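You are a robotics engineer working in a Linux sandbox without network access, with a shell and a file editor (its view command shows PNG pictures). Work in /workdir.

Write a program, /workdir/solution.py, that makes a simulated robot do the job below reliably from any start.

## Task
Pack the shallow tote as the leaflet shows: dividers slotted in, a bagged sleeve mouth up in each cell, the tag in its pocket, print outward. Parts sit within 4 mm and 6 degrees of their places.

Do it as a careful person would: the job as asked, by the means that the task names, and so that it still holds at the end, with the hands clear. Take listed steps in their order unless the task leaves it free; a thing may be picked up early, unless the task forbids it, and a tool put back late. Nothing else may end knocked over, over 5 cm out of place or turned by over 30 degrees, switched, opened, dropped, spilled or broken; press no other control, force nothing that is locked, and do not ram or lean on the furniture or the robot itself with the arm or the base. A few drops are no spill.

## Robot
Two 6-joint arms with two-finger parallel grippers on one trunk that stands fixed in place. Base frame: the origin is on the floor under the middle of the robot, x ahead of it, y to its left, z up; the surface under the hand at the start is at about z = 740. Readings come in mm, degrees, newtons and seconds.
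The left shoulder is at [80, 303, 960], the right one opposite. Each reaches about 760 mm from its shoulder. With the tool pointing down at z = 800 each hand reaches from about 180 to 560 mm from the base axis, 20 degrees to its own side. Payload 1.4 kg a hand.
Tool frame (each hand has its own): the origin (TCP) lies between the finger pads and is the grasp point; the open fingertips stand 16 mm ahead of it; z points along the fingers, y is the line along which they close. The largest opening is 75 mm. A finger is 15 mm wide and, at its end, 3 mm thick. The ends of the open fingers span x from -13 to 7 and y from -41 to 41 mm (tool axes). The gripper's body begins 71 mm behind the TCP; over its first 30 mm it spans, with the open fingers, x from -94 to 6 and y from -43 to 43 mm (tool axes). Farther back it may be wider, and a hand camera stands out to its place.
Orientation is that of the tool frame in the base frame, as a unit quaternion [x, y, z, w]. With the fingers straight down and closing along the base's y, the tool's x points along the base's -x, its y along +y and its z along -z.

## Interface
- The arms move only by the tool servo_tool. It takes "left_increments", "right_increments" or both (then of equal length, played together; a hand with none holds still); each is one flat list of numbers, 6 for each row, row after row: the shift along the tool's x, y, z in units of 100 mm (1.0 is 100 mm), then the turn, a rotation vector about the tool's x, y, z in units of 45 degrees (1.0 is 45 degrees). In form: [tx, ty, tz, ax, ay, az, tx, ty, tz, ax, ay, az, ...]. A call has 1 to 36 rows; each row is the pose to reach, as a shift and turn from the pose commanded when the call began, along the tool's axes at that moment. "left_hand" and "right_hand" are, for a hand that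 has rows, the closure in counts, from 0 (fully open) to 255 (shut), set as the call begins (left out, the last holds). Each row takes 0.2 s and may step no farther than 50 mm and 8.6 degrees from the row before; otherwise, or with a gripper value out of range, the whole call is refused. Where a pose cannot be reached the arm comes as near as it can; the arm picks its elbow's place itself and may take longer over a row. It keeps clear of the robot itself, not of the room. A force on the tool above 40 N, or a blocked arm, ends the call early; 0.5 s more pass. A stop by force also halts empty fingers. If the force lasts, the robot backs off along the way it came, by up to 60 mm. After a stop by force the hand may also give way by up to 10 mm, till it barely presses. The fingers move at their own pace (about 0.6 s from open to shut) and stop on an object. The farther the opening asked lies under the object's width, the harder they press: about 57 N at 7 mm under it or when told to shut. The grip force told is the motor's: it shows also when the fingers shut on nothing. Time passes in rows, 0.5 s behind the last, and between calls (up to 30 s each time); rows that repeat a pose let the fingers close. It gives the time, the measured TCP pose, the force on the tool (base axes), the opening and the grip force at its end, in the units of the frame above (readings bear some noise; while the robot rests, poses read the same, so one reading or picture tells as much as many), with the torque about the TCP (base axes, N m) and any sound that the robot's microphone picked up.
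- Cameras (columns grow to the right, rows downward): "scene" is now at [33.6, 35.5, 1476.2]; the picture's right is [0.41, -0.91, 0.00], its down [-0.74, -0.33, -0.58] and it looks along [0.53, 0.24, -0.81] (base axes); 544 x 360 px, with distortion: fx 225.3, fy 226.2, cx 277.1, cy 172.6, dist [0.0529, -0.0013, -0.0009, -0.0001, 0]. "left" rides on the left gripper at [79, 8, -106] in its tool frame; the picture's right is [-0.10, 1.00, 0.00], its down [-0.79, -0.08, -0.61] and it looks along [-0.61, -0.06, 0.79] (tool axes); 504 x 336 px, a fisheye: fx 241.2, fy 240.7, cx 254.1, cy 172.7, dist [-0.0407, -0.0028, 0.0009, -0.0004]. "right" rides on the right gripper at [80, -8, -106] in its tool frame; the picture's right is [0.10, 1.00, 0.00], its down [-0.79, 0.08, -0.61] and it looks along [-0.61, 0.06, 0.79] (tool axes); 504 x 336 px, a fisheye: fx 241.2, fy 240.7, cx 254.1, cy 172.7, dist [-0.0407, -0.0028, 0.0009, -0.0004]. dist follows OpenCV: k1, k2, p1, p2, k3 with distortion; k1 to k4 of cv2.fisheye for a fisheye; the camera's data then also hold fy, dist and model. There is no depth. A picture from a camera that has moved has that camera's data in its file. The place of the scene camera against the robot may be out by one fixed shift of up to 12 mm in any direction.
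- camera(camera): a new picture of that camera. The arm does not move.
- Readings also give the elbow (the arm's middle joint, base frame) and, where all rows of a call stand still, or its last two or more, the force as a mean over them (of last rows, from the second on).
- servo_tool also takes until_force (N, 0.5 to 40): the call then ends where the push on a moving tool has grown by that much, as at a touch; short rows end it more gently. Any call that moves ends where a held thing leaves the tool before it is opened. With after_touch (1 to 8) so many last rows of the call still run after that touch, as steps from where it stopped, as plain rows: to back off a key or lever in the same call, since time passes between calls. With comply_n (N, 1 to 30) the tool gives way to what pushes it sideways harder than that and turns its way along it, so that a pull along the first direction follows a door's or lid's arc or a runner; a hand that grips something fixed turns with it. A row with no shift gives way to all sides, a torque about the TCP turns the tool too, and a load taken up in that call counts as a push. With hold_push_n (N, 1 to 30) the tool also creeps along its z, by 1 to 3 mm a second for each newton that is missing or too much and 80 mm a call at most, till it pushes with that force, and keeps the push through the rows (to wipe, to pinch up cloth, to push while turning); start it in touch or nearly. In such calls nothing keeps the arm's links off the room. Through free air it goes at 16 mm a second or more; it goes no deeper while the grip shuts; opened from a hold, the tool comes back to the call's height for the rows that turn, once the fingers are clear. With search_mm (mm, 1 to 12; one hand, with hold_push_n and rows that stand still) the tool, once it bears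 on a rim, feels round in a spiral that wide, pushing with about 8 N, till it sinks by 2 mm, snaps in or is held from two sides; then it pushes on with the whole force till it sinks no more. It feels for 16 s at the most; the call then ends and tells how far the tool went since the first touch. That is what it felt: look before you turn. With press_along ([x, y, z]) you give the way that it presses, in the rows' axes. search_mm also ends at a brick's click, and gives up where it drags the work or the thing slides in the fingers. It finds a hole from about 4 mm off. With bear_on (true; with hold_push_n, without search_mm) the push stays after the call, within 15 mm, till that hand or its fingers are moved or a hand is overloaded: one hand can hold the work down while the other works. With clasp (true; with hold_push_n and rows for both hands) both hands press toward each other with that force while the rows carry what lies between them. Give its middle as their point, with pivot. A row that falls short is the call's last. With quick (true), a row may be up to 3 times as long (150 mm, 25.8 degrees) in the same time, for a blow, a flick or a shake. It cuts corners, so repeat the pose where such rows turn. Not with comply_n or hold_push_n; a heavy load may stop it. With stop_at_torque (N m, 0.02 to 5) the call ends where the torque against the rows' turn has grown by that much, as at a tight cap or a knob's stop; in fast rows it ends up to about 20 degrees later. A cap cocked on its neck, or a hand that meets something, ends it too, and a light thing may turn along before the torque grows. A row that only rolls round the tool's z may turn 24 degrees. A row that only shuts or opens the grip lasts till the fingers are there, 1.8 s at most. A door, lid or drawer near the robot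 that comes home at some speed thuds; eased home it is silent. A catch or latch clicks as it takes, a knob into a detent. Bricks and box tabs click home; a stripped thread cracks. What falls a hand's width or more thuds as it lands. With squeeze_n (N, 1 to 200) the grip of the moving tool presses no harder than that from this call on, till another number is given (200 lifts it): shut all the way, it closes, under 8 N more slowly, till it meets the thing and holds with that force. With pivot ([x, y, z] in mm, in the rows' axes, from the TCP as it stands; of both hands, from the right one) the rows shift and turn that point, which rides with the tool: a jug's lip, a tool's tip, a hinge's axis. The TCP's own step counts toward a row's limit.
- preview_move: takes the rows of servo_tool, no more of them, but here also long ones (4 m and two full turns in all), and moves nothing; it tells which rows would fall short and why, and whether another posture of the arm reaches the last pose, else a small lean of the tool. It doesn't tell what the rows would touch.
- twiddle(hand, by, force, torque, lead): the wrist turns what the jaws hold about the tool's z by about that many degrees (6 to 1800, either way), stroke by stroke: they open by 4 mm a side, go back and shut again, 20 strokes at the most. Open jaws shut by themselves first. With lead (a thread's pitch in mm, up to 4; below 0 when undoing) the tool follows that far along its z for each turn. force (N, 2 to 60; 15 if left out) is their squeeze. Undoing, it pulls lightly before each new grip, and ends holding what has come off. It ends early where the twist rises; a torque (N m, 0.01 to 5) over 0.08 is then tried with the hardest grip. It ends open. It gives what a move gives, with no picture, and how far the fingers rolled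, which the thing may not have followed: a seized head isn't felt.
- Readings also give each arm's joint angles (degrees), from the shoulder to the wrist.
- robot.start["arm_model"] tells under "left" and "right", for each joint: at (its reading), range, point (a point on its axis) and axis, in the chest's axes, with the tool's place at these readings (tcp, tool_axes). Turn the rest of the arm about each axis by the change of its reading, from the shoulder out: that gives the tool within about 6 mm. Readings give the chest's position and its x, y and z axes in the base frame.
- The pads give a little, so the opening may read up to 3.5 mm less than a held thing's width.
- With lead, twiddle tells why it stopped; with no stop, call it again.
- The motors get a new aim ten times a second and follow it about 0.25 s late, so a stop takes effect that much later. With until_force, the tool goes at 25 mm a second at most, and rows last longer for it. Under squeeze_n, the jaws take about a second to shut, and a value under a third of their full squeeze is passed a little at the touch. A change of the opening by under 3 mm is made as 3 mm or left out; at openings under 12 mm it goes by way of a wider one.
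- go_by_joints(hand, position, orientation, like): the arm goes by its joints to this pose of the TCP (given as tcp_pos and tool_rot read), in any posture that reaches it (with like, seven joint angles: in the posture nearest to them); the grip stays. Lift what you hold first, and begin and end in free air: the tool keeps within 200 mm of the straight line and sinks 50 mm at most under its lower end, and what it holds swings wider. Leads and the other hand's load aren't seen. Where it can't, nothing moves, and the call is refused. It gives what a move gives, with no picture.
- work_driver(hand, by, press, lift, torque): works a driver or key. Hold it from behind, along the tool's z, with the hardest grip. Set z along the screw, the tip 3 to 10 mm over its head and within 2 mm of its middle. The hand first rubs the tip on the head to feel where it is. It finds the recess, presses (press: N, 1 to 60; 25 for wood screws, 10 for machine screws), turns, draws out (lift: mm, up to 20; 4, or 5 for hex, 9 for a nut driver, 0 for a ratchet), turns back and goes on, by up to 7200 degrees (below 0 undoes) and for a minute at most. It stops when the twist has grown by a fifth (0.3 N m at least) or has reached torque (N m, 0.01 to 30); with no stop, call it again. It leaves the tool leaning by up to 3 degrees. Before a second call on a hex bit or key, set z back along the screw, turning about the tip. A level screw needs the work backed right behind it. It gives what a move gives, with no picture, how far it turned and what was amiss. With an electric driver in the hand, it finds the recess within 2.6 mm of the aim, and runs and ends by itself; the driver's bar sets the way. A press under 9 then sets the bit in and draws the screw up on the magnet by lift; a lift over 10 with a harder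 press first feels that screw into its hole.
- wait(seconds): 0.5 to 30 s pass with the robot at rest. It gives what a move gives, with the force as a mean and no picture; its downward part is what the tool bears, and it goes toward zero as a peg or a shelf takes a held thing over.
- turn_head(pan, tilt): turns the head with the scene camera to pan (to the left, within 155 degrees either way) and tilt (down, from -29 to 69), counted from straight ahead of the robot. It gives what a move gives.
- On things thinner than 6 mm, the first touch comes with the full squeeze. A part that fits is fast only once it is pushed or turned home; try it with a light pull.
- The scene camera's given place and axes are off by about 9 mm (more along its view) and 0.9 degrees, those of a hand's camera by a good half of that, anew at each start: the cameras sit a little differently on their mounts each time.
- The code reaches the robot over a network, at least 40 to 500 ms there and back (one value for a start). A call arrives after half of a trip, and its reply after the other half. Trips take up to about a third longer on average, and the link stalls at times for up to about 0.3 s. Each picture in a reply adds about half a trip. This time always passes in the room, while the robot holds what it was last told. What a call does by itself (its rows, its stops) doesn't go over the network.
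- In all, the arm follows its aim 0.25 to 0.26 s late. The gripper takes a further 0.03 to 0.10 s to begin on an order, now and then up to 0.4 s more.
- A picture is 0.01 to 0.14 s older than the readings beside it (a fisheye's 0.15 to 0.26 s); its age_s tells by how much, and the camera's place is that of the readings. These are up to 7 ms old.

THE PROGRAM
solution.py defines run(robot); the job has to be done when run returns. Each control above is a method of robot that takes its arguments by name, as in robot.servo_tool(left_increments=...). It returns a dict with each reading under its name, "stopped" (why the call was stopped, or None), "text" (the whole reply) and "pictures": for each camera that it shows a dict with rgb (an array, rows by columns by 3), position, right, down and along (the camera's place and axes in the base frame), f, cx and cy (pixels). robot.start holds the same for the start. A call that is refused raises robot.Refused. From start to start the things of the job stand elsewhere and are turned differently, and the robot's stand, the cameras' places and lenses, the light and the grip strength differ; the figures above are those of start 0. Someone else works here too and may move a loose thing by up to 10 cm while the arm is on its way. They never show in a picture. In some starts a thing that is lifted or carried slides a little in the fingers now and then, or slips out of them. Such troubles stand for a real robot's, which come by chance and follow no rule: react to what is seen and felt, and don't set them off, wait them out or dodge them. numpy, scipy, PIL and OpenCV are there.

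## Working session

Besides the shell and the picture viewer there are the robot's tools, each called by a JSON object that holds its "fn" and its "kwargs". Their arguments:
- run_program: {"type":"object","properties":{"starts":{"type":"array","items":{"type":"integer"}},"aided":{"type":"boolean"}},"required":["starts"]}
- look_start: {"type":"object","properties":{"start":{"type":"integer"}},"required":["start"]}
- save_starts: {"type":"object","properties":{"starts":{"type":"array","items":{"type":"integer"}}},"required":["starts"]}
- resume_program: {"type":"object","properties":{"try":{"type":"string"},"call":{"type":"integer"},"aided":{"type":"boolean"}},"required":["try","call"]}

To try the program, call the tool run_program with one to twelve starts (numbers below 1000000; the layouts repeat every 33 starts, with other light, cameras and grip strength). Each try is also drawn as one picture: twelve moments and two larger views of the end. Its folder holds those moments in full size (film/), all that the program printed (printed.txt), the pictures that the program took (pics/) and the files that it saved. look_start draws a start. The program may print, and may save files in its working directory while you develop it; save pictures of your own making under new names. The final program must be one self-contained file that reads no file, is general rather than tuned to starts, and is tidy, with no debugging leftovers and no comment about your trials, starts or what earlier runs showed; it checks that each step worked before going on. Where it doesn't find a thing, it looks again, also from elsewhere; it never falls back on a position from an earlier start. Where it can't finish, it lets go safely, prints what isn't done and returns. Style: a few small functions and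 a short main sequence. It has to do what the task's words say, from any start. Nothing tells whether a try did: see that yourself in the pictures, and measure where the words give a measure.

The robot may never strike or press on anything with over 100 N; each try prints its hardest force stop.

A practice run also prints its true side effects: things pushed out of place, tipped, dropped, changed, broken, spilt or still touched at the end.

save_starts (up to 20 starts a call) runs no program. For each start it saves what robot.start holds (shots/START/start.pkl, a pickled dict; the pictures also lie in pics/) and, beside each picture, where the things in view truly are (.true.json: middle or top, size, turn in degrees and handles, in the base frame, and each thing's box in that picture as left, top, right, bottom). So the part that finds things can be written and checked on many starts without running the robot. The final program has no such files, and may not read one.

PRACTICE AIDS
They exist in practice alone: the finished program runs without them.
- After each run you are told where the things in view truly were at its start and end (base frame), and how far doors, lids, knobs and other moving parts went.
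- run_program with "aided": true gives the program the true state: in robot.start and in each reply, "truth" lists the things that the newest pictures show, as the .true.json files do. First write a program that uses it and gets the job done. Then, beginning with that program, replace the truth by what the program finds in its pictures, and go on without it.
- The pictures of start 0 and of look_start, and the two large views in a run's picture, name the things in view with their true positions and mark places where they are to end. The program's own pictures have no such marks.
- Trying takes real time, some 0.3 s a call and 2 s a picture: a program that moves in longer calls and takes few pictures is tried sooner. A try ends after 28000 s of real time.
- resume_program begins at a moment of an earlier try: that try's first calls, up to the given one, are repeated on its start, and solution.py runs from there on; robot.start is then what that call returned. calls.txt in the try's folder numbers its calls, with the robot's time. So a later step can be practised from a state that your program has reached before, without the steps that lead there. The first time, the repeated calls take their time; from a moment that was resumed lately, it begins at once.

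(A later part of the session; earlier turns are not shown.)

```bash
cd /workdir && R=runs/010_start0; sed -n 1,32p $R/log.txt | cut -c1-150; echo ...; awk '/take_sleeve step 7/,0' $R/log.txt | cut -c1-170 | head -90
```

```text
[0 t0] f1 r right ok 79 0.88 [0.2 -2.1 -6.9 0.4 0 -0.2] m2.0 
[0 t0] f2 l left ok 72 0.80 [1.5 2.9 -3.4 0.4 -0.1 -0.2] m1.5 
[0 t0] == recover step 0
[1 t4] mv r 13 [135 -580 990] miss [0.4 1.7 -2.8] [0.1 0.2 -0.3] room 37 w 75.0 
[2 t7] mv l 13 [135 580 990] miss [0.7 -3.4 -0.4] [-0.2 0.5 0.3] room 17 w 75.0 
[4 t8] f3 s tote ok 171 0.97 [2 -0.4 -1.9 0 0.2 0.2] m0.4 [547.7 140.2 349.7]
[4 t8] f4 s stand ok 391 0.67 [0.3 -0.8 0.2 0 0 -0.1] m0.1 [516.1 -183 7.2]
[4 t8] pocket scene -429
[5 t15] mv l 26 [539 247 885] miss [3.3 4 0.5] [-0.6 0.2 0] room 30 w 75.0 
[6 t15] f5 l tote ok 154 0.99 [-4.1 -1.3 2.6 0.2 -2.5 -1.5] m2.4 [535.4 142.9 350.3]
[6 t15] pocket left 0
[7 t22] mv l 26 [135 580 990] miss [-2.2 2.3 0.9] [-0.1 0.1 0.3] room 27 w 75.0 
[7 t22] == plan_drag step 0
[7 t22] == take_sleeve step 0
[8 t23] grip left (70.0,) 69.9
[9 t27] mv l 17 [328 224 832] miss [1.2 0.4 0.3] [0.2 0.2 -0.2] room 47 w 69.9 
[10 t27] f6 l part ok 65 0.63 [-5.6 -6.6 0.5 0 0.4 -0.2] m1.1 at [322.6 219.1 770.3] err [1 -5 0] tilt 0/0
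[11 t29] mv l 5 [323 219 794] miss [0.1 -2 -0.6] [-0.1 0 0.1] room 115 w 69.9 
[12 t29] f7 l part ok 69 0.63 [-1.1 -0.6 0.2 0.1 -0.1 0.1] m0.9 at [321.9 219.1 770.5] err [0 -5 0] tilt 0/0
[13 t31] mv l 3 [322 219 772] miss [-0.6 0.3 0.3] [0.1 -0.1 0] room 133 w 69.9 
[14 t32] grip left (0.0,) 46.8
[14 t32] == set_down step 0
[15 t36] mv l 12 [329 299 801] miss [-0.9 1.3 -2.3] [-0.2 0 0.1] room 87 w 46.8 
[16 t37] mv l 4 [329 299 767] miss [-0.3 1.8 3.7] [-0.2 0 -0.2] room 126 w 46.8 c
[17 t38] grip left (np.float64(58.0),) 57.9
[18 t40] mv l 6 [329 300 816] miss [-0.2 -0.1 2.1] [0 -0.1 0] room 121 w 57.9 c
[18 t40] == plan_drag step 0
[18 t40] == drag_tote step 0
[19 t42] grip left (32.0,) 31.8
[20 t45] mv l 9 [450 254 842] miss [0.4 0.9 -0.6] [0 0.1 -0.2] room 57 w 31.8 
[21 t45] f8 l tote FAIL 25 0.00 [7.5 0.6 -3.2 0.2 -0.8 0.2] m2.6 [536.6 143.8 530.4]
[21 t45] f9 l tote ok 89 0.70 [0.6 50.2 6.9 0.8 1.2 0.6] m6.9 [521.8 100.2 531.1]
...
[198 t306] == take_sleeve step 7
[199 t308] grip left (70.0,) 69.9
[200 t312] mv l 16 [420 488 832] miss [4.9 0.2 3.8] [0.8 -0.7 -0.3] room 146 w 69.9 
[201 t312] f110 l part ok 88 0.85 [-10.5 4.9 -2.1 0.4 0.3 0] m1.8 at [410 487.3 769] err [-9 5 -1] tilt 0/0
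[202 t314] mv l 6 [410 487 793] miss [2.1 -1.3 -0.3] [0.6 -0.2 -0.2] room 147 w 69.9 
[203 t314] f111 l part ok 93 0.87 [-0.4 -0.1 -0.9 0.1 -0.3 0] m1.3 at [409.7 487 768.4] err [-9 5 -2] tilt 0/1
[204 t315] mv l 3 [410 487 770] miss [0.9 -1.7 -0.2] [0.3 -0.1 0] room 143 w 69.9 
[205 t317] grip left (0.0,) 47.1
[205 t317] == set_in_cell step 7
[206 t321] mv l 17 [350 116 843] miss [-2.7 1.2 -6.4] [0.1 1.2 -0.2] room 113 w 46.8 
[207 t321] f112 l tote ok 113 1.00 [-2.2 2.1 1.4 0.2 0.2 -0.2] m1.6 [463.3 111.5 154.8]
[207 t321] f113 l part ok 56 0.74 [-0.2 -0.1 -3.1 -0.1 -1.2 0] m1.5 seat [-5.1 0.1 57.4 -0.1 0.3 0.4] err [0 -1 0] tilt 1/0
[208 t324] mv l 8 [350 116 782] miss [-1.8 -0.3 -0.6] [0 0.5 0.1] room 114 w 46.8 
[209 t324] f114 l tote ok 99 0.87 [-1.9 1.3 1.1 0.1 0.1 -0.2] m1.8 [463.5 111 154.7]
[210 t325] mv l 1 [351 115 782] miss [-0.9 0.5 -0.7] [-0.1 0.1 0] room 114 w 46.8 
[211 t325] f115 l tote ok 104 1.00 [-0.5 -0.2 0.9 0 0.1 0.1] m1.3 [463.5 111.1 154.8]
[212 t326] mv l 1 [350 115 782] miss [-1.1 0.8 -1.2] [0 0.3 0] room 114 w 46.8 
[213 t326] f116 l tote ok 103 0.98 [-0.1 -0.2 0 0 0 0] m0.7 [463.7 111 154.8]
[214 t327] mv l 1 [351 115 782] miss [-0.7 1 -0.2] [0 0.2 0] room 114 w 46.8 
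[215 t328] mv l 3 [351 115 775] miss [1.6 -1.3 2.6] [-0.1 -0.5 0] room 113 w 46.8 c
[216 t329] grip left (np.float64(58.0),) 57.9
[217 t332] mv l 7 [353 114 832] miss [4.1 -2.6 3.2] [-0.1 -1.2 0.2] room 115 w 57.9 c
[218 t332] f117 l tote ok 102 1.00 [0 0.6 0.8 0.1 0.1 0] m1.1 [463.3 111.1 154.8]
[218 t332] f118 l part ok 53 1.00 [3.5 1 -0.2 0 0 0] m1.3 seat [3.4 1 -0.2 0 0 0] err [0 0 0] tilt 0/0
[219 t334] mv l 8 [353 114 775] miss [3.1 -2.3 4.5] [0 -0.8 0.1] room 112 w 57.9 
[220 t336] grip left (0.0,) 46.8
[221 t337] mv l 2 [353 113 783] miss [-0.5 1.4 0] [-0.1 0.2 0.1] room 111 w 46.8 
[222 t337] f119 l tote ok 103 0.97 [-1.2 -0.3 0.7 0 0.1 0] m0.9 [463.5 111 154.8]
[223 t338] mv l 1 [353 113 783] miss [-2.4 0.7 -1] [0.1 0.2 0.1] room 111 w 46.8 
[224 t338] f120 l tote ok 100 0.95 [-0.1 0.6 0 0.1 0 0] m0.8 [463.5 110.8 154.8]
[225 t339] mv l 1 [353 112 783] miss [-1.9 1.4 -1.3] [0 0.3 0] room 111 w 46.8 
[226 t339] f121 l tote ok 98 0.93 [-0.1 -0.4 0 0 0 0] m0.9 [463.8 110.8 154.8]
[227 t340] mv l 1 [354 112 783] miss [1.4 -0.8 0.9] [0 -0.2 0.1] room 111 w 46.8 
[228 t342] mv l 3 [354 112 776] miss [2 -1.7 2.4] [0 -0.2 0] room 110 w 46.8 c
[229 t343] grip left (np.float64(58.0),) 57.6
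[230 t345] mv l 7 [356 110 834] miss [3 -1.6 2.4] [-0.1 -1.1 0] room 113 w 57.6 c
[231 t345] f122 l tote ok 100 1.00 [0.4 0.4 0.5 0.1 0 0] m1.0 [463.4 111 154.8]
[231 t345] f123 l part ok 53 1.00 [3.7 0.8 -0.2 0 0 0] m1.3 seat [3.6 0.8 -0.2 0 0 0] err [0 -1 0] tilt 0/0
[232 t347] mv l 8 [353 113 775] miss [6.5 -4.5 18] [-0.1 -1.8 0.1] room 112 w 57.6 
[233 t349] grip left (0.0,) 0.0
[233 t349] !! set_in_cell the sleeve was not gripped
[233 t349] == recover step 7
[234 t350] grip right (24.0,) 24.0
[235 t351] grip left (24.0,) 23.7
[236 t352] mv r 3 [135 -580 990] miss [0.3 -0.8 -2.3] [0 0.4 -0.2] room 48 w 24.0 
[237 t358] mv l 24 [135 580 990] miss [1.9 -3.1 -12.4] [0.2 0.4 0] room 48 w 24.0 
[239 t359] f124 s tote ok 171 0.97 [0.9 0.2 0.3 0 0 0.1] m0.3 [464.4 107.6 155.2]
[239 t359] f125 s stand ok 212 0.87 [-1.2 0.8 0.6 -0.1 0 0.1] m0.5 [503.6 -180.7 7.8]
[239 t359] == take_sleeve step 7
[240 t360] grip left (70.0,) 69.6
[241 t363] mv l 11 [286 728 832] miss [-1.8 -0.1 1.4] [0.1 0.1 -0.2] room 53 w 69.6 
[242 t363] f126 l part FAIL 12 0.11 [5.7 6 0.5 0 -0.1 0] m1.0 at [286 728 770] err [-49 268 0] tilt 0/0
[242 t363] !! take_sleeve a sleeve is not where it was
[242 t363] == recover step 7
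[243 t365] mv r 3 [135 -580 990] miss [0.8 -0.1 -1.2] [0 0 0.1] room 48 w 24.0 
[244 t368] mv l 10 [135 580 990] miss [1.7 2.5 -5] [-0.1 -0.2 0.3] room 48 w 69.6 
[246 t369] f127 s tote ok 171 0.97 [0.7 0.2 0.2 0 0 0.1] m0.2 [464.3 107.6 155.2]
[246 t369] f128 s stand ok 210 0.85 [-0.1 0.2 0.4 -0.1 0 0] m0.4 [503.5 -180.4 7.8]
[246 t369] == take_sleeve step 7
[247 t370] grip left (70.0,) 69.6
[248 t374] mv l 16 [410 352 832] miss [0.5 -0.6 1] [0.1 0.2 -0.2] room 51 w 69.6 
[249 t374] f129 l part ok 85 0.80 [-7.6 -0.7 -2.5 0.2 0.2 0] m1.6 at [404.2 349.5 768.5] err [-7 3 -1] tilt 0/0
[250 t376] mv l 6 [404 349 793] miss [0.4 0.9 -1.2] [0.2 0.1 -0.1] room 114 w 69.6 
[251 t376] f130 l part ok 86 0.83 [-1.3 -0.2 -1.4 0.1 -0.1 0] m1.4 at [403.7 349.2 767.8] err [-7 2 -2] tilt 0/0
[252 t378] mv l 3 [404 349 770] miss [0.6 -0.4 -1.4] [-0.1 -0.2 0.1] room 111 w 69.6 
[253 t379] grip left (0.0,) 47.1
[253 t379] == set_in_cell step 7
[254 t382] REPLY servo_tool stopped in row 11 (left hand): the held thing left the tool; the commanded pose is now the measured one | clock: 382.4 left_tcp_pos: [379.3, 1
[254 t382] mv l 12 [351 111 842] miss [22 38.4 33.1] [-4.5 0 -8.8] room 116 w 0.0 
[254 t382] !! set_in_cell the left arm stopped: stopped in row 11 (left hand): the held thing left the tool; the commanded pose is now the measured one
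[254 t382] == recover step 7
[255 t383] grip left (24.0,) 24.0
[256 t385] mv r 3 [135 -580 990] miss [0.9 -0.1 -1.2] [0 0 0.1] room 48 w 24.0 
[257 t390] mv l 20 [135 580 990] miss [-0.3 -2.1 -3.3] [0 0.3 0.2] room 48 w 24.0 
[259 t391] f131 s tote ok 171 0.97 [0.6 0.2 0.1 0 0 -0.1] m0.2 [464.4 107.5 155.2]
[259 t391] f132 s stand ok 208 0.85 [-0.2 0.2 0.3 0 0 0] m0.3 [503.4 -180.3 7.8]
[259 t391] == take_sleeve step 7
[260 t392] grip right (70.0,) 70.2
[261 t399] mv r 31 [280 42 832] miss [-0.7 2.4 1] [0 0 0] room 49 w 70.2 
[262 t399] f133 r part FAIL 10 0.06 [-7.4 14.9 0.3 0 0 0] m2.1 at [280 42 770] err [-70 -58 -4] tilt 0/0
[262 t399] !! take_sleeve a sleeve is not where it was
[262 t399] == recover step 7
[263 t406] mv r 30 [135 -580 990] miss [0.2 -1.8 -2.4] [0.1 -0.2 -0.2] room 48 w 70.2 
[264 t408] mv l 3 [135 580 990] miss [-0.1 -0.1 0.2] [0 0 0.1] room 48 w 24.0 
[266 t409] f134 s tote ok 171 0.97 [0.6 0.4 0.1 0 0 0.1] m0.2 [464.3 107.5 155.2]
[266 t409] f135 s stand ok 208 0.84 [0 0 0.2 0 0 -0.1] m0.2 [503.4 -180.2 7.7]
[266 t409] == take_sleeve step 7
[267 t410] grip left (70.0,) 69.6
[268 t413] mv l 11 [286 728 832] miss [0.6 2.6 1.2] [0 -0.1 0] room 48 w 69.6 
[269 t413] f136 l part FAIL 13 0.11 [6.9 4.3 0.6 0 -0.1 0] m1.0 at [286 728 770] err [-49 268 0] tilt 0/0
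```

```bash
cd /workdir; ls; ls src dev runs; wc -l src/*.py; cat src/a_geo.py src/b_models.py
```

```text
dev
pics
runs
shots
solution.py
src
start0
dev:
backs.pkl
base0.py
base1.py
build.py
data.py
ed.py
fit0.py
fits.py
kin.py
layouts.pkl
log.py
mont.py
score.py
simplan.py
sol.py
t_survey.py
truth.py
viz.py

runs:
003_start9
004_start9
005_start20
006_start20
007_start0
008_start12
008_start14
008_start19
008_start2
008_start22
008_start23
008_start27
008_start32
008_start4
008_start8
009_start1
010_start0
010_start14
010_start2
010_start9

src:
a_geo.py
b_models.py
c_vision.py
d_arm.py
e_find.py
f_bench.py
g_survey.py
h_plan.py
i_job.py
  142 src/a_geo.py
  169 src/b_models.py
  227 src/c_vision.py
  113 src/d_arm.py
   99 src/e_find.py
  179 src/f_bench.py
  115 src/g_survey.py
  157 src/h_plan.py
  234 src/i_job.py
 1435 total
import copy
from collections import namedtuple

import cv2
import numpy as np
from scipy.spatial.transform import Rotation

# Lengths are in mm and angles in degrees. Poses are 4 x 4 matrices, or arrays of them.
TABLE = 740.
HANDS = ('right', 'left')
OTHER = {'right': 'left', 'left': 'right'}
SIDE = {'right': -1., 'left': 1.}
X, Y, Z = 0, 1, 2


# ---------------------------------------------------------------- geometry

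def shift(x=0., y=0., z=0.):
    offset = np.stack(np.broadcast_arrays(x, y, z), -1)
    pose = np.tile(np.eye(4), offset.shape[:-1] + (1, 1))
    pose[..., :3, 3] = offset
    return pose


def turn(axis, angle):
    angle = np.radians(angle)
    i, j = (axis + 1) % 3, (axis + 2) % 3
    pose = np.tile(np.eye(4), np.shape(angle) + (1, 1))
    pose[..., i, i] = pose[..., j, j] = np.cos(angle)
    pose[..., j, i], pose[..., i, j] = np.sin(angle), -np.sin(angle)
    return pose


def on_table(place):
    """Pose of a thing that stands at (x, y, yaw)."""
    place = np.asarray(place, float)
    return shift(place[..., 0], place[..., 1], TABLE) @ turn(Z, place[..., 2])


def downward(yaw=0., lean=0.):
    """A tool that points down and leans toward the heading yaw, its camera trailing."""
    return turn(Z, yaw) @ turn(Y, 180. - np.asarray(lean, float))


def twist(vector):
    """Pose from a shift and a rotation vector."""
    vector = np.asarray(vector, float)
    pose = shift(vector[..., X], vector[..., Y], vector[..., Z])
    pose[..., :3, :3] = Rotation.from_rotvec(np.radians(vector[..., 3:])).as_matrix()
    return pose


def untwist(pose):
    rotation = Rotation.from_matrix(pose[..., :3, :3]).as_rotvec(degrees=True)
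    return np.concatenate([pose[..., :3, 3], rotation], -1)


def apply(pose, points):
    return np.asarray(points, float) @ np.swapaxes(pose[..., :3, :3], -1, -2) + (
        pose[..., None, :3, 3] if pose.ndim > 2 else pose[:3, 3])


def angle_of(x, y):
    return np.degrees(np.arctan2(y, x))


def wrap(angle):
    return (angle + 180.) % 360. - 180.


def grid(*axes):
    return np.stack(np.meshgrid(*axes, indexing='ij'), -1).reshape(-1, len(axes)).astype(float)


def slope(function, at, step=.01):
    """Value and Jacobian of a function that maps rows to rows."""
    values = function(at + step * np.eye(len(at) + 1, len(at), -1))
    return values[0], (values[1:] - values[0]).T / step


def unit(vectors):
    return vectors / (norm(vectors, axis=-1, keepdims=True) + 1e-9)


inv, norm = np.linalg.inv, np.linalg.norm


# ---------------------------------------------------------------- arm kinematics

UPPER_ARM, FOREARM, FOREARM_BEND, WRIST = 264., 252.2, 13.76, 74.
WRIST_TO_TCP = np.array([44., 0., 166.3])
JOINT_LOW = np.array([-110., -88., 2., -88., -88., -118.])
JOINT_HIGH = np.array([110., 118., 175., 88., 88., 118.])


def arm_base(hand):
    return np.array([60., 300. * SIDE[hand], 960.])


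def arm_frames(hand, joints):
    """Poses of the shoulder, the elbow, the two wrist joints and the tool."""
    swing, raised, bent, pitch, side, roll = np.moveaxis(joints, -1, 0)
    shoulder = shift(*arm_base(hand)) @ turn(Z, swing) @ shift(20.) @ turn(Y, raised)
    elbow = shoulder @ shift(z=UPPER_ARM) @ turn(Y, bent - FOREARM_BEND)
    wrist = elbow @ shift(z=FOREARM) @ turn(Y, pitch + FOREARM_BEND)
    flange = wrist @ shift(z=WRIST) @ turn(X, -side) @ turn(Z, -roll)
    return shoulder, elbow, wrist, flange, flange @ shift(*WRIST_TO_TCP)


def forward(hand, joints):
    return arm_frames(hand, joints)[-1]


def inverse(hand, tool):
    """Joint angles for a tool pose, and the room left to the nearest limit (in about mm)."""
    flange = tool[..., :3, 3] - tool[..., :3, :3] @ WRIST_TO_TCP - arm_base(hand)
    swing = angle_of(flange[..., X], flange[..., Y])
    axes = turn(Z, -swing) @ tool
    pitch = angle_of(-axes[..., Z, Z], -axes[..., X, Z])
    side = np.degrees(np.arcsin(np.clip(axes[..., Y, Z], -1, 1)))
    roll = angle_of(axes[..., Y, Y], -axes[..., Y, X])
    out = norm(flange[..., :2], axis=-1) - 20. + WRIST * np.sin(np.radians(pitch))
    up = flange[..., Z] + WRIST * np.cos(np.radians(pitch))
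    span = np.hypot(out, up)
    bend = np.arccos(np.clip((span ** 2 - UPPER_ARM ** 2 - FOREARM ** 2) / (2 * UPPER_ARM * FOREARM), -1, 1))
    raised = angle_of(up, out) - angle_of(UPPER_ARM + FOREARM * np.cos(bend), FOREARM * np.sin(bend))
    bent = np.degrees(bend) + FOREARM_BEND
    joints = np.stack([swing, raised, bent, 180. + pitch - raised - bent, side, roll], -1)
    limits = 2.5 * np.minimum(joints - JOINT_LOW, JOINT_HIGH - joints).min(-1)
    return joints, np.minimum(np.minimum(UPPER_ARM + FOREARM - span, out - 150.), limits)


def room(hand, tool):
    return inverse(hand, tool)[1]


def gravity_torques(hand, joints):
    """Relative load of the arm's weight on each joint."""
    def height(angles):
        _, elbow, wrist, _, tool = arm_frames(hand, angles)
        return 1.5 * elbow[..., Z, 3] + 1.2 * wrist[..., Z, 3] + (tool @ shift(-44., 0., -110.))[..., Z, 3]
    return -slope(height, joints)[1] * np.degrees(.001)


# ---------------------------------------------------------------- the things of the job
# The tote's frame is on the table under its middle, with the pocket toward -y.
# A flat part's frame is in the middle of its top edge, x along it, and a tag's print faces -y.
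# A sleeve's frame is in the middle of its mouth.

TOTE_HALF, TOTE_INSIDE, TOTE_FOOT = np.array([150., 100.]), np.array([138., 88.]), np.array([147.5, 97.])
RIM, FLOOR = 60., 4.
STAND_HALF, STAND_TOP = np.array([152.5, 95.]), 8.
SLEEVE_RADIUS, SLEEVE_HEIGHT = 24., 30.


def blueness(rgb):
    return rgb[..., 2] - rgb[..., 0]


def is_blue(rgb):
    return 100. * (blueness(rgb) > .5 * (rgb[..., 2] + 10.))


def yellowness(rgb):
    return np.minimum(rgb[..., 0], rgb[..., 1]) - rgb[..., 2]


def greenness(rgb):
    return 2. * (rgb[..., 1] - np.maximum(rgb[..., 0], rgb[..., 2]))


def whiteness(rgb):
    return rgb[..., 0] - .4 * rgb[..., 2]


def brightness(rgb):
    return (rgb[..., 0] + rgb[..., 1]) / 2.


def not_black(rgb):
    return np.minimum(rgb.max(-1), 130.)


# edges(eye) gives rows of point, direction, and the side on which the feature is higher.
Model = namedtuple('Model', 'edges feature rough_feature')


def segment(start, end, high_side, spacing=5.):
    start, end = np.array(start, float), np.array(end, float)
    count = max(5, int(norm(end - start) / spacing))
    points = start + (end - start) * (np.arange(count)[:, None] + .5) / count
    return np.hstack([points, np.tile(np.r_[unit(end - start), high_side], (count, 1))])


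def rectangle(half, z, spacing=5.):
    """The four sides of a level rectangle, in the order +x, -x, +y, -y."""
    x, y = half
    return ([segment([s * x, -y, z], [s * x, y, z], [-s, 0, 0], spacing) for s in (1, -1)]
            + [segment([-x, s * y, z], [x, s * y, z], [0, -s, 0], spacing) for s in (1, -1)])


def placed(pose, edges):
    return np.hstack([apply(pose, edges[:, :3]), edges[:, 3:6] @ pose[:3, :3].T, edges[:, 6:] @ pose[:3, :3].T])


def inverted(edges):
    return edges * np.repeat([1., 1., -1.], 3)


def box_outline(eye, middle, half, spacing=3.):
    edges = []
    for along in (X, Y, Z):
        i, j = (along + 1) % 3, (along + 2) % 3
        for si, sj in grid((-1, 1), (-1, 1)):
            if (si * (eye[i] - middle[i]) > half[i]) != (sj * (eye[j] - middle[j]) > half[j]):
                corner = np.zeros(3)
                corner[[i, j]] = si * half[i], sj * half[j]
                reach = np.eye(3)[along] * half[along]
                edges.append(segment(middle + corner - reach, middle + corner + reach, -unit(corner), spacing))
    return np.vstack(edges)


def tote_edges(eye):
    """The tote's outline: the rim of the far walls and the foot of the near ones."""
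    edges = [np.zeros((0, 9))]
    for rim, foot in zip(rectangle(TOTE_HALF, RIM), rectangle(TOTE_FOOT, 0.)):
        outside = (rim[0, :3] - eye) @ rim[0, 6:]
        if not 0. <= outside <= 25.:
            edges.append(foot if outside > 0. else rim)
    edges = np.vstack(edges)
    at_pocket = (abs(edges[:, X]) < 52.) & (abs(edges[:, Y]) > 95.) & (edges[:, Y] * eye[Y] > -4000.)
    return edges[~at_pocket]


TOTE_MODEL = Model(tote_edges, blueness, is_blue)


def stand_model(flats):
    """The dark plate, and the bright top edges of the flat parts in it."""
    def edges(eye):
        plate = box_outline(eye, np.array([0., 0., STAND_TOP / 2]), np.r_[STAND_HALF, STAND_TOP / 2], 5.)
        tops = [placed(flat.clip, np.vstack(rectangle(flat.size[:2] / 2, 0.)[2:])) for flat in flats]
        return np.vstack([inverted(plate)] + tops)
    return Model(edges, brightness, brightness)


def flat_model(size, feature):
    half = np.array(size) / 2
    return Model(lambda eye: box_outline(eye, half * [0, 0, -1], half), feature, feature)


def sleeve_edges(eye):
    """A sleeve's mouth, and the near half of its foot."""
    out, along = np.moveaxis(turn(Z, np.arange(0., 360., 5.))[:, :3, :2], -1, 0)
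    mouth = np.hstack([out * (SLEEVE_RADIUS - .3), along, -out])
    foot = placed(shift(z=-SLEEVE_HEIGHT), mouth)
    return np.vstack([mouth, foot[out @ eye > SLEEVE_RADIUS + 10.]])


SLEEVE_MODEL = Model(sleeve_edges, brightness, brightness)


def finger_model(opening):
    front = np.array([[6.9, 2.43, 14.], [6.9, 5.3, -2.], [6.9, 7.49, -14.], [6.9, 14.18, -30.], [6.9, 24.54, -55.]])
    back = np.array([[-4.73, 0., 13.], [-12.22, 0., 5.], [-19.92, 0., -5.], [-29.33, 0., -20.], [-42.48, 0., -40.]])
    one = np.vstack([segment(line[i], line[i + 1], [0, side, 0]) for line, side in ((front, 1), (back, -1)) for i in range(4)]
                    + [segment([5.15, .9, 16.], [5.15, 2.1, 16.], [0, 0, 1])])
    one[:, Y] += opening / 2
    return Model(lambda eye: np.vstack([one, one * np.tile([1, -1, 1], 3)]), not_black, not_black)


def box_points(low, high):
    return grid(*np.linspace(low, high, 5).T)


def gripper_hulls(opening):
    """Point sets in the tool's frame whose hulls cover the gripper in a picture."""
    tip = np.array([[7, 0, 16], [7, 3, 16], [-5, 3, 14], [-5, 0, 14], [7, 0, -14], [7, 8, -14], [-26, 0, -14], [-26, 8, -14]])
    root = np.vstack([tip[4:], [[7, 0, -70], [7, 30, -60], [-65, 0, -70], [-65, 30, -70]]])
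    fingers = [(part + [0, opening / 2, 0]) * [1, s, 1] for part in (tip, root) for s in (1, -1)]
    return fingers + [box_points([-94, -45, -110], [7, 45, -70])]


def grasps(offsets, height, leans, flips=(0., 180.)):
    """Tool poses in a part's frame."""
    flip, offset, lean = grid(flips, offsets, leans).T
    return turn(Z, flip) @ shift(-offset, 0., height) @ downward(0., lean)


# turns: how a part may be turned in its seat; clip: where it stands in the stand.
Part = namedtuple('Part', 'name size model grasps turns clip')
LEANS = (0., 9., 17., 25.)
LONG = Part('long divider', np.array([274., 4., 40.]), flat_model([274., 4., 40.], yellowness),
            grasps([35.], -4., LEANS), (0., 180.), shift(2.5, 72., 48.))
CROSSES = [Part('cross divider', np.array([174., 4., 40.]), flat_model([174., 4., 40.], whiteness),
                grasps([32., 50.], -4., LEANS), (0., 180.), shift(52.5, y, 48.)) for y in (24., -24., -72.)]
TAG = Part('tag', np.array([74., 3., 70.]), flat_model([74., 3., 15.], greenness),
           grasps([0.], 1., LEANS), (0.,), shift(-112.5, -35., 78.) @ turn(Z, -90.))
SLEEVE = Part('sleeve', np.array([2 * SLEEVE_RADIUS, 2 * SLEEVE_RADIUS, SLEEVE_HEIGHT]), SLEEVE_MODEL,
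              grasps([0.], 2., LEANS, [0.]), grid([0., 180.], [-30., -15., 0., 15., 30.]).sum(1), None)
TABLE_GRASPS = np.vstack([SLEEVE.grasps, grasps([6.], 2., (35., 44., 51.), [0.])])

Step = namedtuple('Step', 'part seat')
STEPS = ([Step(LONG, shift(z=FLOOR + 40.))]
         + [Step(cross, shift(x, 0., FLOOR + 40.) @ turn(Z, 90.)) for cross, x in zip(CROSSES, (0., -69., 69.))]
         + [Step(SLEEVE, shift(x, y, FLOOR + SLEEVE_HEIGHT)) for y in (44.5, -44.5) for x in (-104., -34.5, 34.5, 104.)]
         + [Step(TAG, shift(0., -102.2, 78.))])


def upright_sleeve(spot, yaw=0.):
    return shift(*spot[:2], TABLE + SLEEVE_HEIGHT) @ turn(Z, yaw)
```

```bash
cd /workdir; cat src/c_vision.py src/d_arm.py
```

```text
# ---------------------------------------------------------------- pictures

def sample(image, pixels):
    flat = np.asarray(pixels, np.float32).reshape(len(pixels), -1, 2)
    values = cv2.remap(image, flat[..., 0], flat[..., 1], cv2.INTER_LINEAR)
    return values.reshape(pixels.shape[:-1] + image.shape[2:])


def blur(image, sigma):
    return cv2.GaussianBlur(np.asarray(image, np.float32), (0, 0), sigma)


class Shot:
    """A picture, with the camera's pose as the robot reads it."""

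    def __init__(self, camera, picture):
        self.camera, self.picture = camera, picture
        self.rgb = picture['rgb'].astype(np.float32)
        self.told = shift(*picture['position'])
        self.told[:3, :3] = Rotation.from_matrix(np.array([picture[k] for k in ('right', 'down', 'along')]).T).as_matrix()
        rows, columns = np.indices(self.rgb.shape[:2])
        self.clear = np.zeros(rows.shape, np.float32)
        self.clear[2:-2, 2:-2] = 1.
        if picture['model'] == 'fisheye':
            self.clear *= np.hypot(columns - picture['cx'], rows - picture['cy']) < columns.max() / 2 - 5

    def project(self, points):
        """Pixels of points in the camera's frame."""
        lens, k = self.picture, self.picture['dist']
        radius = np.maximum(norm(points[..., :2], axis=-1), 1e-9)
        if lens['model'] == 'fisheye':
            angle = np.arctan2(radius, points[..., Z])
            scale = angle * np.polyval([k[3], k[2], k[1], k[0], 1.], np.minimum(angle, 1.3) ** 2) / radius
            x, y = points[..., X] * scale, points[..., Y] * scale
        else:
            depth = np.maximum(points[..., Z], radius / 3)
            a, b = points[..., X] / depth, points[..., Y] / depth
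            square = a * a + b * b
            scale = np.polyval([k[4], k[1], k[0], 1.], square)
            x = a * scale + 2 * k[2] * a * b + k[3] * (square + 2 * a * a)
            y = b * scale + 2 * k[3] * a * b + k[2] * (square + 2 * b * b)
        return np.stack([lens['cx'] + lens['f'] * x, lens['cy'] + lens['fy'] * y], -1)

    def without(self, hulls):
        """The clear part of the picture, less the hulls of point sets in the camera's frame."""
        covered = np.zeros(self.clear.shape, np.uint8)
        for points in hulls:
            points = points[points[:, Z] > 5.]
            if len(points) > 2:
                cv2.fillConvexPoly(covered, cv2.convexHull(self.project(points).round().astype(np.int32)), 1)
        return self.clear * (1 - cv2.dilate(covered, np.ones((5, 5), np.uint8)))


# ---------------------------------------------------------------- fitting a model's edges to a picture

Fit = namedtuple('Fit', 'offset spread found share')
EDGE_CONTRAST = 7.


def edge_pixels(shot, pose, edges):
    """Pixels of edge points, and the normals there that point to the high side."""
    pixels, ahead, high = (shot.project(apply(pose, edges[:, :3] + step)) for step in (0., edges[:, 3:6], edges[:, 6:]))
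    normals = unit(ahead - pixels)[:, ::-1] * [-1, 1]
    return pixels, normals * np.sign(((high - pixels) * normals).sum(1, keepdims=True))


def edge_peaks(image, clear, pixels, normals, reach):
    """Strength and exact place of the rising edges that cross each normal, in steps of half a pixel."""
    steps = np.arange(-2 * reach - 3, 2 * reach + 4) / 2
    places = pixels[:, None] + normals[:, None] * steps[:, None]
    along = normals[:, None, ::-1] * [-1, 1]
    before, middle, after = (sample(image, places + k * along) for k in (-1, 0, 1))
    level = (before + middle + after) / 3
    rise = level[:, 4:] - level[:, :-4]
    low, peak, high = rise[:, :-2], rise[:, 1:-1], rise[:, 2:]
    good = (peak >= low) & (peak > high) & (peak > 1.5 * abs(after - before)[:, 3:-3]) & (peak > EDGE_CONTRAST)
    good &= sample(clear, places)[:, 3:-3] > .99
    return peak * good, steps[3:-3] + .25 * (low - high) / np.minimum(low - 2 * peak + high, -1e-6)


def best_trial(strength, jacobian, spread):
    """The random offset that lays the most model points on edges."""
    count = strength.shape[1]
    hits = cv2.dilate(np.minimum(strength / (4 * EDGE_CONTRAST), 1.), np.ones((1, 1 + 2 * (count // 16)), np.uint8))
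    random = np.random.default_rng(0)
    draws = random.normal(size=(3000, 6)) * np.linspace(0., 1.5, 3000)[:, None]
    moves = draws @ np.linalg.cholesky(spread).T @ jacobian.T
    columns = np.clip(np.round(2 * moves).astype(int) + count // 2, 0, count - 1)
    return moves[(hits[np.arange(len(hits)), columns].sum(1) - .3 * (draws ** 2).sum(1)).argmax()]


def fit_edges(shot, model, pose, prior):
    """Refines a pose in the camera's frame, given the covariance of its error.

    The share tells how much was found of the edges that run along the model's worst axis.
    """
    fine, rough = blur(model.feature(shot.rgb), .6), blur(model.rough_feature(shot.rgb), 1.)
    offset, spread, widest, reach = np.zeros(6), prior, None, None
    for _ in range(10):
        edges = model.edges(inv(pose @ twist(offset))[:3, 3])
        pixels, normals = edge_pixels(shot, pose @ twist(offset), edges)
        seen = sample(shot.clear, pixels) > .99
        if seen.sum() < 10:
            return Fit(offset, prior, 0, 0.)
        points, pixels, normals = edges[seen, :3], pixels[seen], normals[seen]

        def across(offsets):
            return ((shot.project(apply(pose @ twist(offsets), points)) - pixels) * normals).sum(-1)

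        jacobian = slope(across, offset)[1]
        if widest is None:
            reach = widest = int(np.clip(3 * np.sqrt(np.percentile((jacobian @ prior * jacobian).sum(1), 90)), 5, 48))
        strength, place = edge_peaks(rough if reach > 8 else fine, shot.clear, pixels, normals, reach)
        guess = best_trial(strength, jacobian, prior * (reach / widest) ** 2) if reach > 3 else np.zeros(len(points))
        gate = max(reach / 3, 1.5)
        merit = np.sqrt(strength) * np.maximum(1 - ((place - guess[:, None]) / gate) ** 2, 0.)
        found, target = merit.max(1) > 0, place[np.arange(len(points)), merit.argmax(1)]
        miss = guess - target
        for _ in range(4):
            weight = found / (1 + (2 * miss / gate) ** 2) ** 2 / gate ** 2 * min(2., 200. / len(points))
            moved, jacobian = slope(across, offset)
            spread = inv(jacobian.T * weight @ jacobian + inv(prior))
            offset = offset - spread @ (jacobian.T * weight @ (moved - target) + inv(prior) @ offset)
            miss = across(offset) - target
        if reach == 2:
            break
        reach = max(2, int(reach * .6))
    found &= abs(miss) < .8
    runs = abs(edges[seen, 3:6]).argmax(1)
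    shares = [found[runs == axis].mean() for axis in (X, Y, Z) if (runs == axis).sum() >= 15]
    return Fit(offset, spread, found.sum(), min(shares + [found.mean()]))


# ---------------------------------------------------------------- what is believed of the arms and the things

LEAST_DOUBT = np.diag(np.repeat([.1, .02], 3) ** 2)
ARM_ERRORS = dict(offset=[1., 1.5, 1.5, 2., 2., 2.], sag=[.01, 1.5, 2., 3., 3., .01],
                  play=[.15, .15, .15, .2, .2, .2], mount=[3.5, 3.5, 7.5, .35, .35, .35])


class Belief:
    """A Kalman filter over the errors of the arms and cameras and the places of the things."""

    def __init__(self, start):
        sigmas = {(hand, error): sigma for hand in HANDS for error, sigma in ARM_ERRORS.items()}
        sigmas.update(scene=[6., 6., 9., .8, .8, .8], tote=[1.] * 3, stand=[1.] * 3, part=[1.] * 6)
        ends = np.cumsum([len(sigma) for sigma in sigmas.values()])
        self.index = {key: slice(end - len(sigma), end) for (key, sigma), end in zip(sigmas.items(), ends)}
        self.mean, self.cov = np.zeros(ends[-1]), np.diag(np.concatenate(list(sigmas.values())) ** 2)
        self.mount = {hand: inv(tool_reading(start, hand)) @ Shot(hand, start['pictures'][hand]).told for hand in HANDS}
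        self.joints = {hand: inverse(hand, tool_reading(start, hand))[0] for hand in HANDS}
        self.anchor, self.part = None, np.eye(4)

    def __getitem__(self, key):
        return self.mean[self.index[key]].copy()

    def loosen(self, key, sigma, keep=1.):
        """Adds doubt to some values, and keeps only a share of what was known of them."""
        where = self.index[key]
        self.mean[where] *= keep
        self.cov[where] *= keep
        self.cov[:, where] *= keep
        self.cov[where, where] += np.diag(np.square(sigma))

    def reset(self, key, value, sigma):
        self.loosen(key, sigma, keep=0.)
        self.mean[self.index[key]] = value

    def track(self, anchor, pose, sigma):
        """Follows the part that lies at this pose in the frame of a hand or a thing."""
        self.anchor, self.part = anchor, pose
        self.reset('part', 0., sigma)

    def moved(self, hand, joints):
        keep = .9 * np.exp(-norm(joints - self.joints[hand]) / 15.)
        self.loosen((hand, 'play'), np.sqrt(1 - keep ** 2) * np.array(ARM_ERRORS['play']), keep)
        self.joints[hand] = joints

    def joint_errors(self, hand, joints, state):
        offset, sag, play = (state[..., self.index[hand, error]] for error in ('offset', 'sag', 'play'))
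        return offset + play + sag * gravity_torques(hand, joints)

    def pose(self, name, state=None):
        state = self.mean if state is None else state
        if name in HANDS:
            return forward(name, self.joints[name] + self.joint_errors(name, self.joints[name], state))
        if name == 'part':
            anchor = self.pose(self.anchor, state) if self.anchor else np.eye(4)
            return anchor @ self.part @ twist(state[..., self.index[name]])
        return on_table(state[..., self.index[name]])

    def camera(self, shot, state=None):
        state = self.mean if state is None else state
        if shot.camera not in HANDS:
            return shot.told @ twist(state[..., self.index['scene']])
        return self.pose(shot.camera, state) @ self.mount[shot.camera] @ twist(state[..., self.index[shot.camera, 'mount']])

    def relative(self, shot, name):
        """A thing's pose in the camera's frame, and how it depends on the state."""
        def seen(state):
            return inv(self.camera(shot, state)) @ self.pose(name, state)
        pose = seen(self.mean)
        return pose, slope(lambda states: untwist(inv(pose) @ seen(states)), self.mean)[1]

    def fit(self, shot, name, model):
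        pose, jacobian = self.relative(shot, name)
        return fit_edges(shot, model, pose, jacobian @ self.cov @ jacobian.T + LEAST_DOUBT)

    def observe(self, shot, name, model, least_share):
        """Fits a model to the picture and, if enough of it is found, takes the result in."""
        fit = self.fit(shot, name, model)
        if fit.share < least_share or fit.found < 15:
            return False
        jacobian = self.relative(shot, name)[1]
        prior = jacobian @ self.cov @ jacobian.T + LEAST_DOUBT
        gain = self.cov @ jacobian.T @ inv(prior)
        self.mean = self.mean + gain @ fit.offset
        self.cov = self.cov - gain @ (prior - fit.spread) @ gain.T
        return True


def tool_reading(reply, hand):
    pose = shift(*reply[hand + '_tcp_pos'])
    pose[:3, :3] = Rotation.from_quat(reply[hand + '_tool_rot']).as_matrix()
    return pose


# ---------------------------------------------------------------- moving an arm

FULL_OPENING = 75.
TRAVEL_HEIGHT = TABLE + 135.
FRICTION_LEAD = np.array([.2, .4, 0., 0., .25, .15])
FAST, SLOW = 35., 8.


def polar(hand, tool):
    """A tool pose as azimuth, radius, height, heading against the azimuth, bank and lean."""
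    x, y, _ = tool[:3, 3] - arm_base(hand)
    heading, bank, pitch = Rotation.from_matrix((tool @ turn(Y, 180.))[:3, :3]).as_euler('ZXY', degrees=True)
    return np.array([angle_of(x, y), np.hypot(x, y), tool[Z, 3], wrap(heading - angle_of(x, y)), bank, -pitch])


def from_polar(hand, values):
    azimuth, radius, height, heading, bank, lean = np.moveaxis(np.asarray(values, float), -1, 0)
    return (shift(*arm_base(hand)[:2]) @ turn(Z, azimuth) @ shift(radius, 0., height)
            @ turn(Z, heading) @ turn(X, bank) @ downward(0., lean))


def within_reach(hand, values):
    """The pose, drawn toward the shoulder as far as it takes to reach it."""
    poses = from_polar(hand, values - np.arange(0., 90., 2.)[:, None] * np.eye(6)[1])
    return poses[np.minimum(room(hand, poses), 5.).argmax()]


def row_count(change, step):
    return int(np.ceil(max(norm(change[:3]) / step, norm(change[3:]) / min(step / 3, 7.), .01)))


def straight(start, goal, step):
    change = untwist(inv(start) @ goal)
    return start @ twist(np.linspace(0., change, row_count(change, step) + 1)[1:])


def route(hand, start, goal, height=TRAVEL_HEIGHT):
    """Poses that lead up, round the shoulder at a safe height, and down to the goal."""
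    ends = np.array([polar(hand, start), polar(hand, goal)])
    ends[:, 2] = np.maximum(ends[:, 2], height)
    change = ends[1] - ends[0]
    swing = abs(change[0]) * np.radians(ends[:, 1].max())
    count = row_count(np.r_[swing, change[1:3], change[0] + change[3], change[4:]], FAST)
    poses = [start]
    for pose in [within_reach(hand, values) for values in np.linspace(*ends, count + 1)] + [goal]:
        poses.extend(straight(poses[-1], pose, 1.2 * FAST))
    return np.array(poses[1:])


def rest_pose(hand):
    return from_polar(hand, [75. * SIDE[hand], 290., TABLE + 250., 0., 0., 10.])


class Trouble(Exception):
    """A step did not go as it should."""


class Arm:
    """Moves one arm to true poses, allowing for what is known of its errors."""

    def __init__(self, robot, belief, hand):
        self.robot, self.belief, self.hand = robot, belief, hand
        self.aim = self.reading = tool_reading(robot.start, hand)
        self.opening = robot.start[hand + '_gripper_width']

    @property
    def tool(self):
        return self.belief.pose(self.hand)

    def as_read(self, pose):
        """The joint readings at which the tool truly has this pose."""
        joints = inverse(self.hand, pose)[0]
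        return joints - self.belief.joint_errors(self.hand, joints, self.belief.mean)

    def servo(self, aims, **options):
        rows = untwist(inv(self.aim) @ aims) / np.repeat([100., 45.], 3)
        reply = self.robot.servo_tool(**{self.hand + '_increments': rows.ravel().tolist()}, **options)
        self.reading, self.opening = tool_reading(reply, self.hand), reply[self.hand + '_gripper_width']
        self.belief.moved(self.hand, inverse(self.hand, self.reading)[0])
        self.aim = self.reading if reply['stopped'] else aims[-1]
        if reply['stopped']:
            raise Trouble(f"the {self.hand} arm stopped: {reply['stopped']}")

    def follow(self, poses, free=True):
        """Goes through the poses. In free air, what the arm falls short is made up in the next move."""
        joints = np.array([self.belief.joints[self.hand]] + [self.as_read(pose) for pose in poses])
        leads = FRICTION_LEAD * np.clip(np.diff(joints, axis=0) / .15, -1., 1.)
        aims = [self.aim]
        for aim in forward(self.hand, joints[1:] + leads):
            aims.extend(straight(aims[-1], aim, 48.))
        aims = np.array(aims[1:] + aims[-1:])
        for first in range(0, len(aims), 36):
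            self.servo(aims[first:first + 36])
        if free:
            self.aim = self.aim @ twist(.5 * untwist(inv(forward(self.hand, joints[-1])) @ self.reading))

    def move(self, goals, step=SLOW, free=True):
        """Goes in straight lines from goal to goal."""
        poses = [self.tool]
        for goal in goals:
            poses.extend(straight(poses[-1], goal, step))
        self.follow(poses[1:], free)

    def rise(self, height):
        self.move([shift(z=height) @ self.tool], free=False)

    def rest(self):
        self.follow(route(self.hand, self.tool, rest_pose(self.hand)))

    def grip(self, opening):
        self.servo(np.array([self.aim]), **{self.hand + '_hand': int(round(255 * (1 - opening / FULL_OPENING)))})
```

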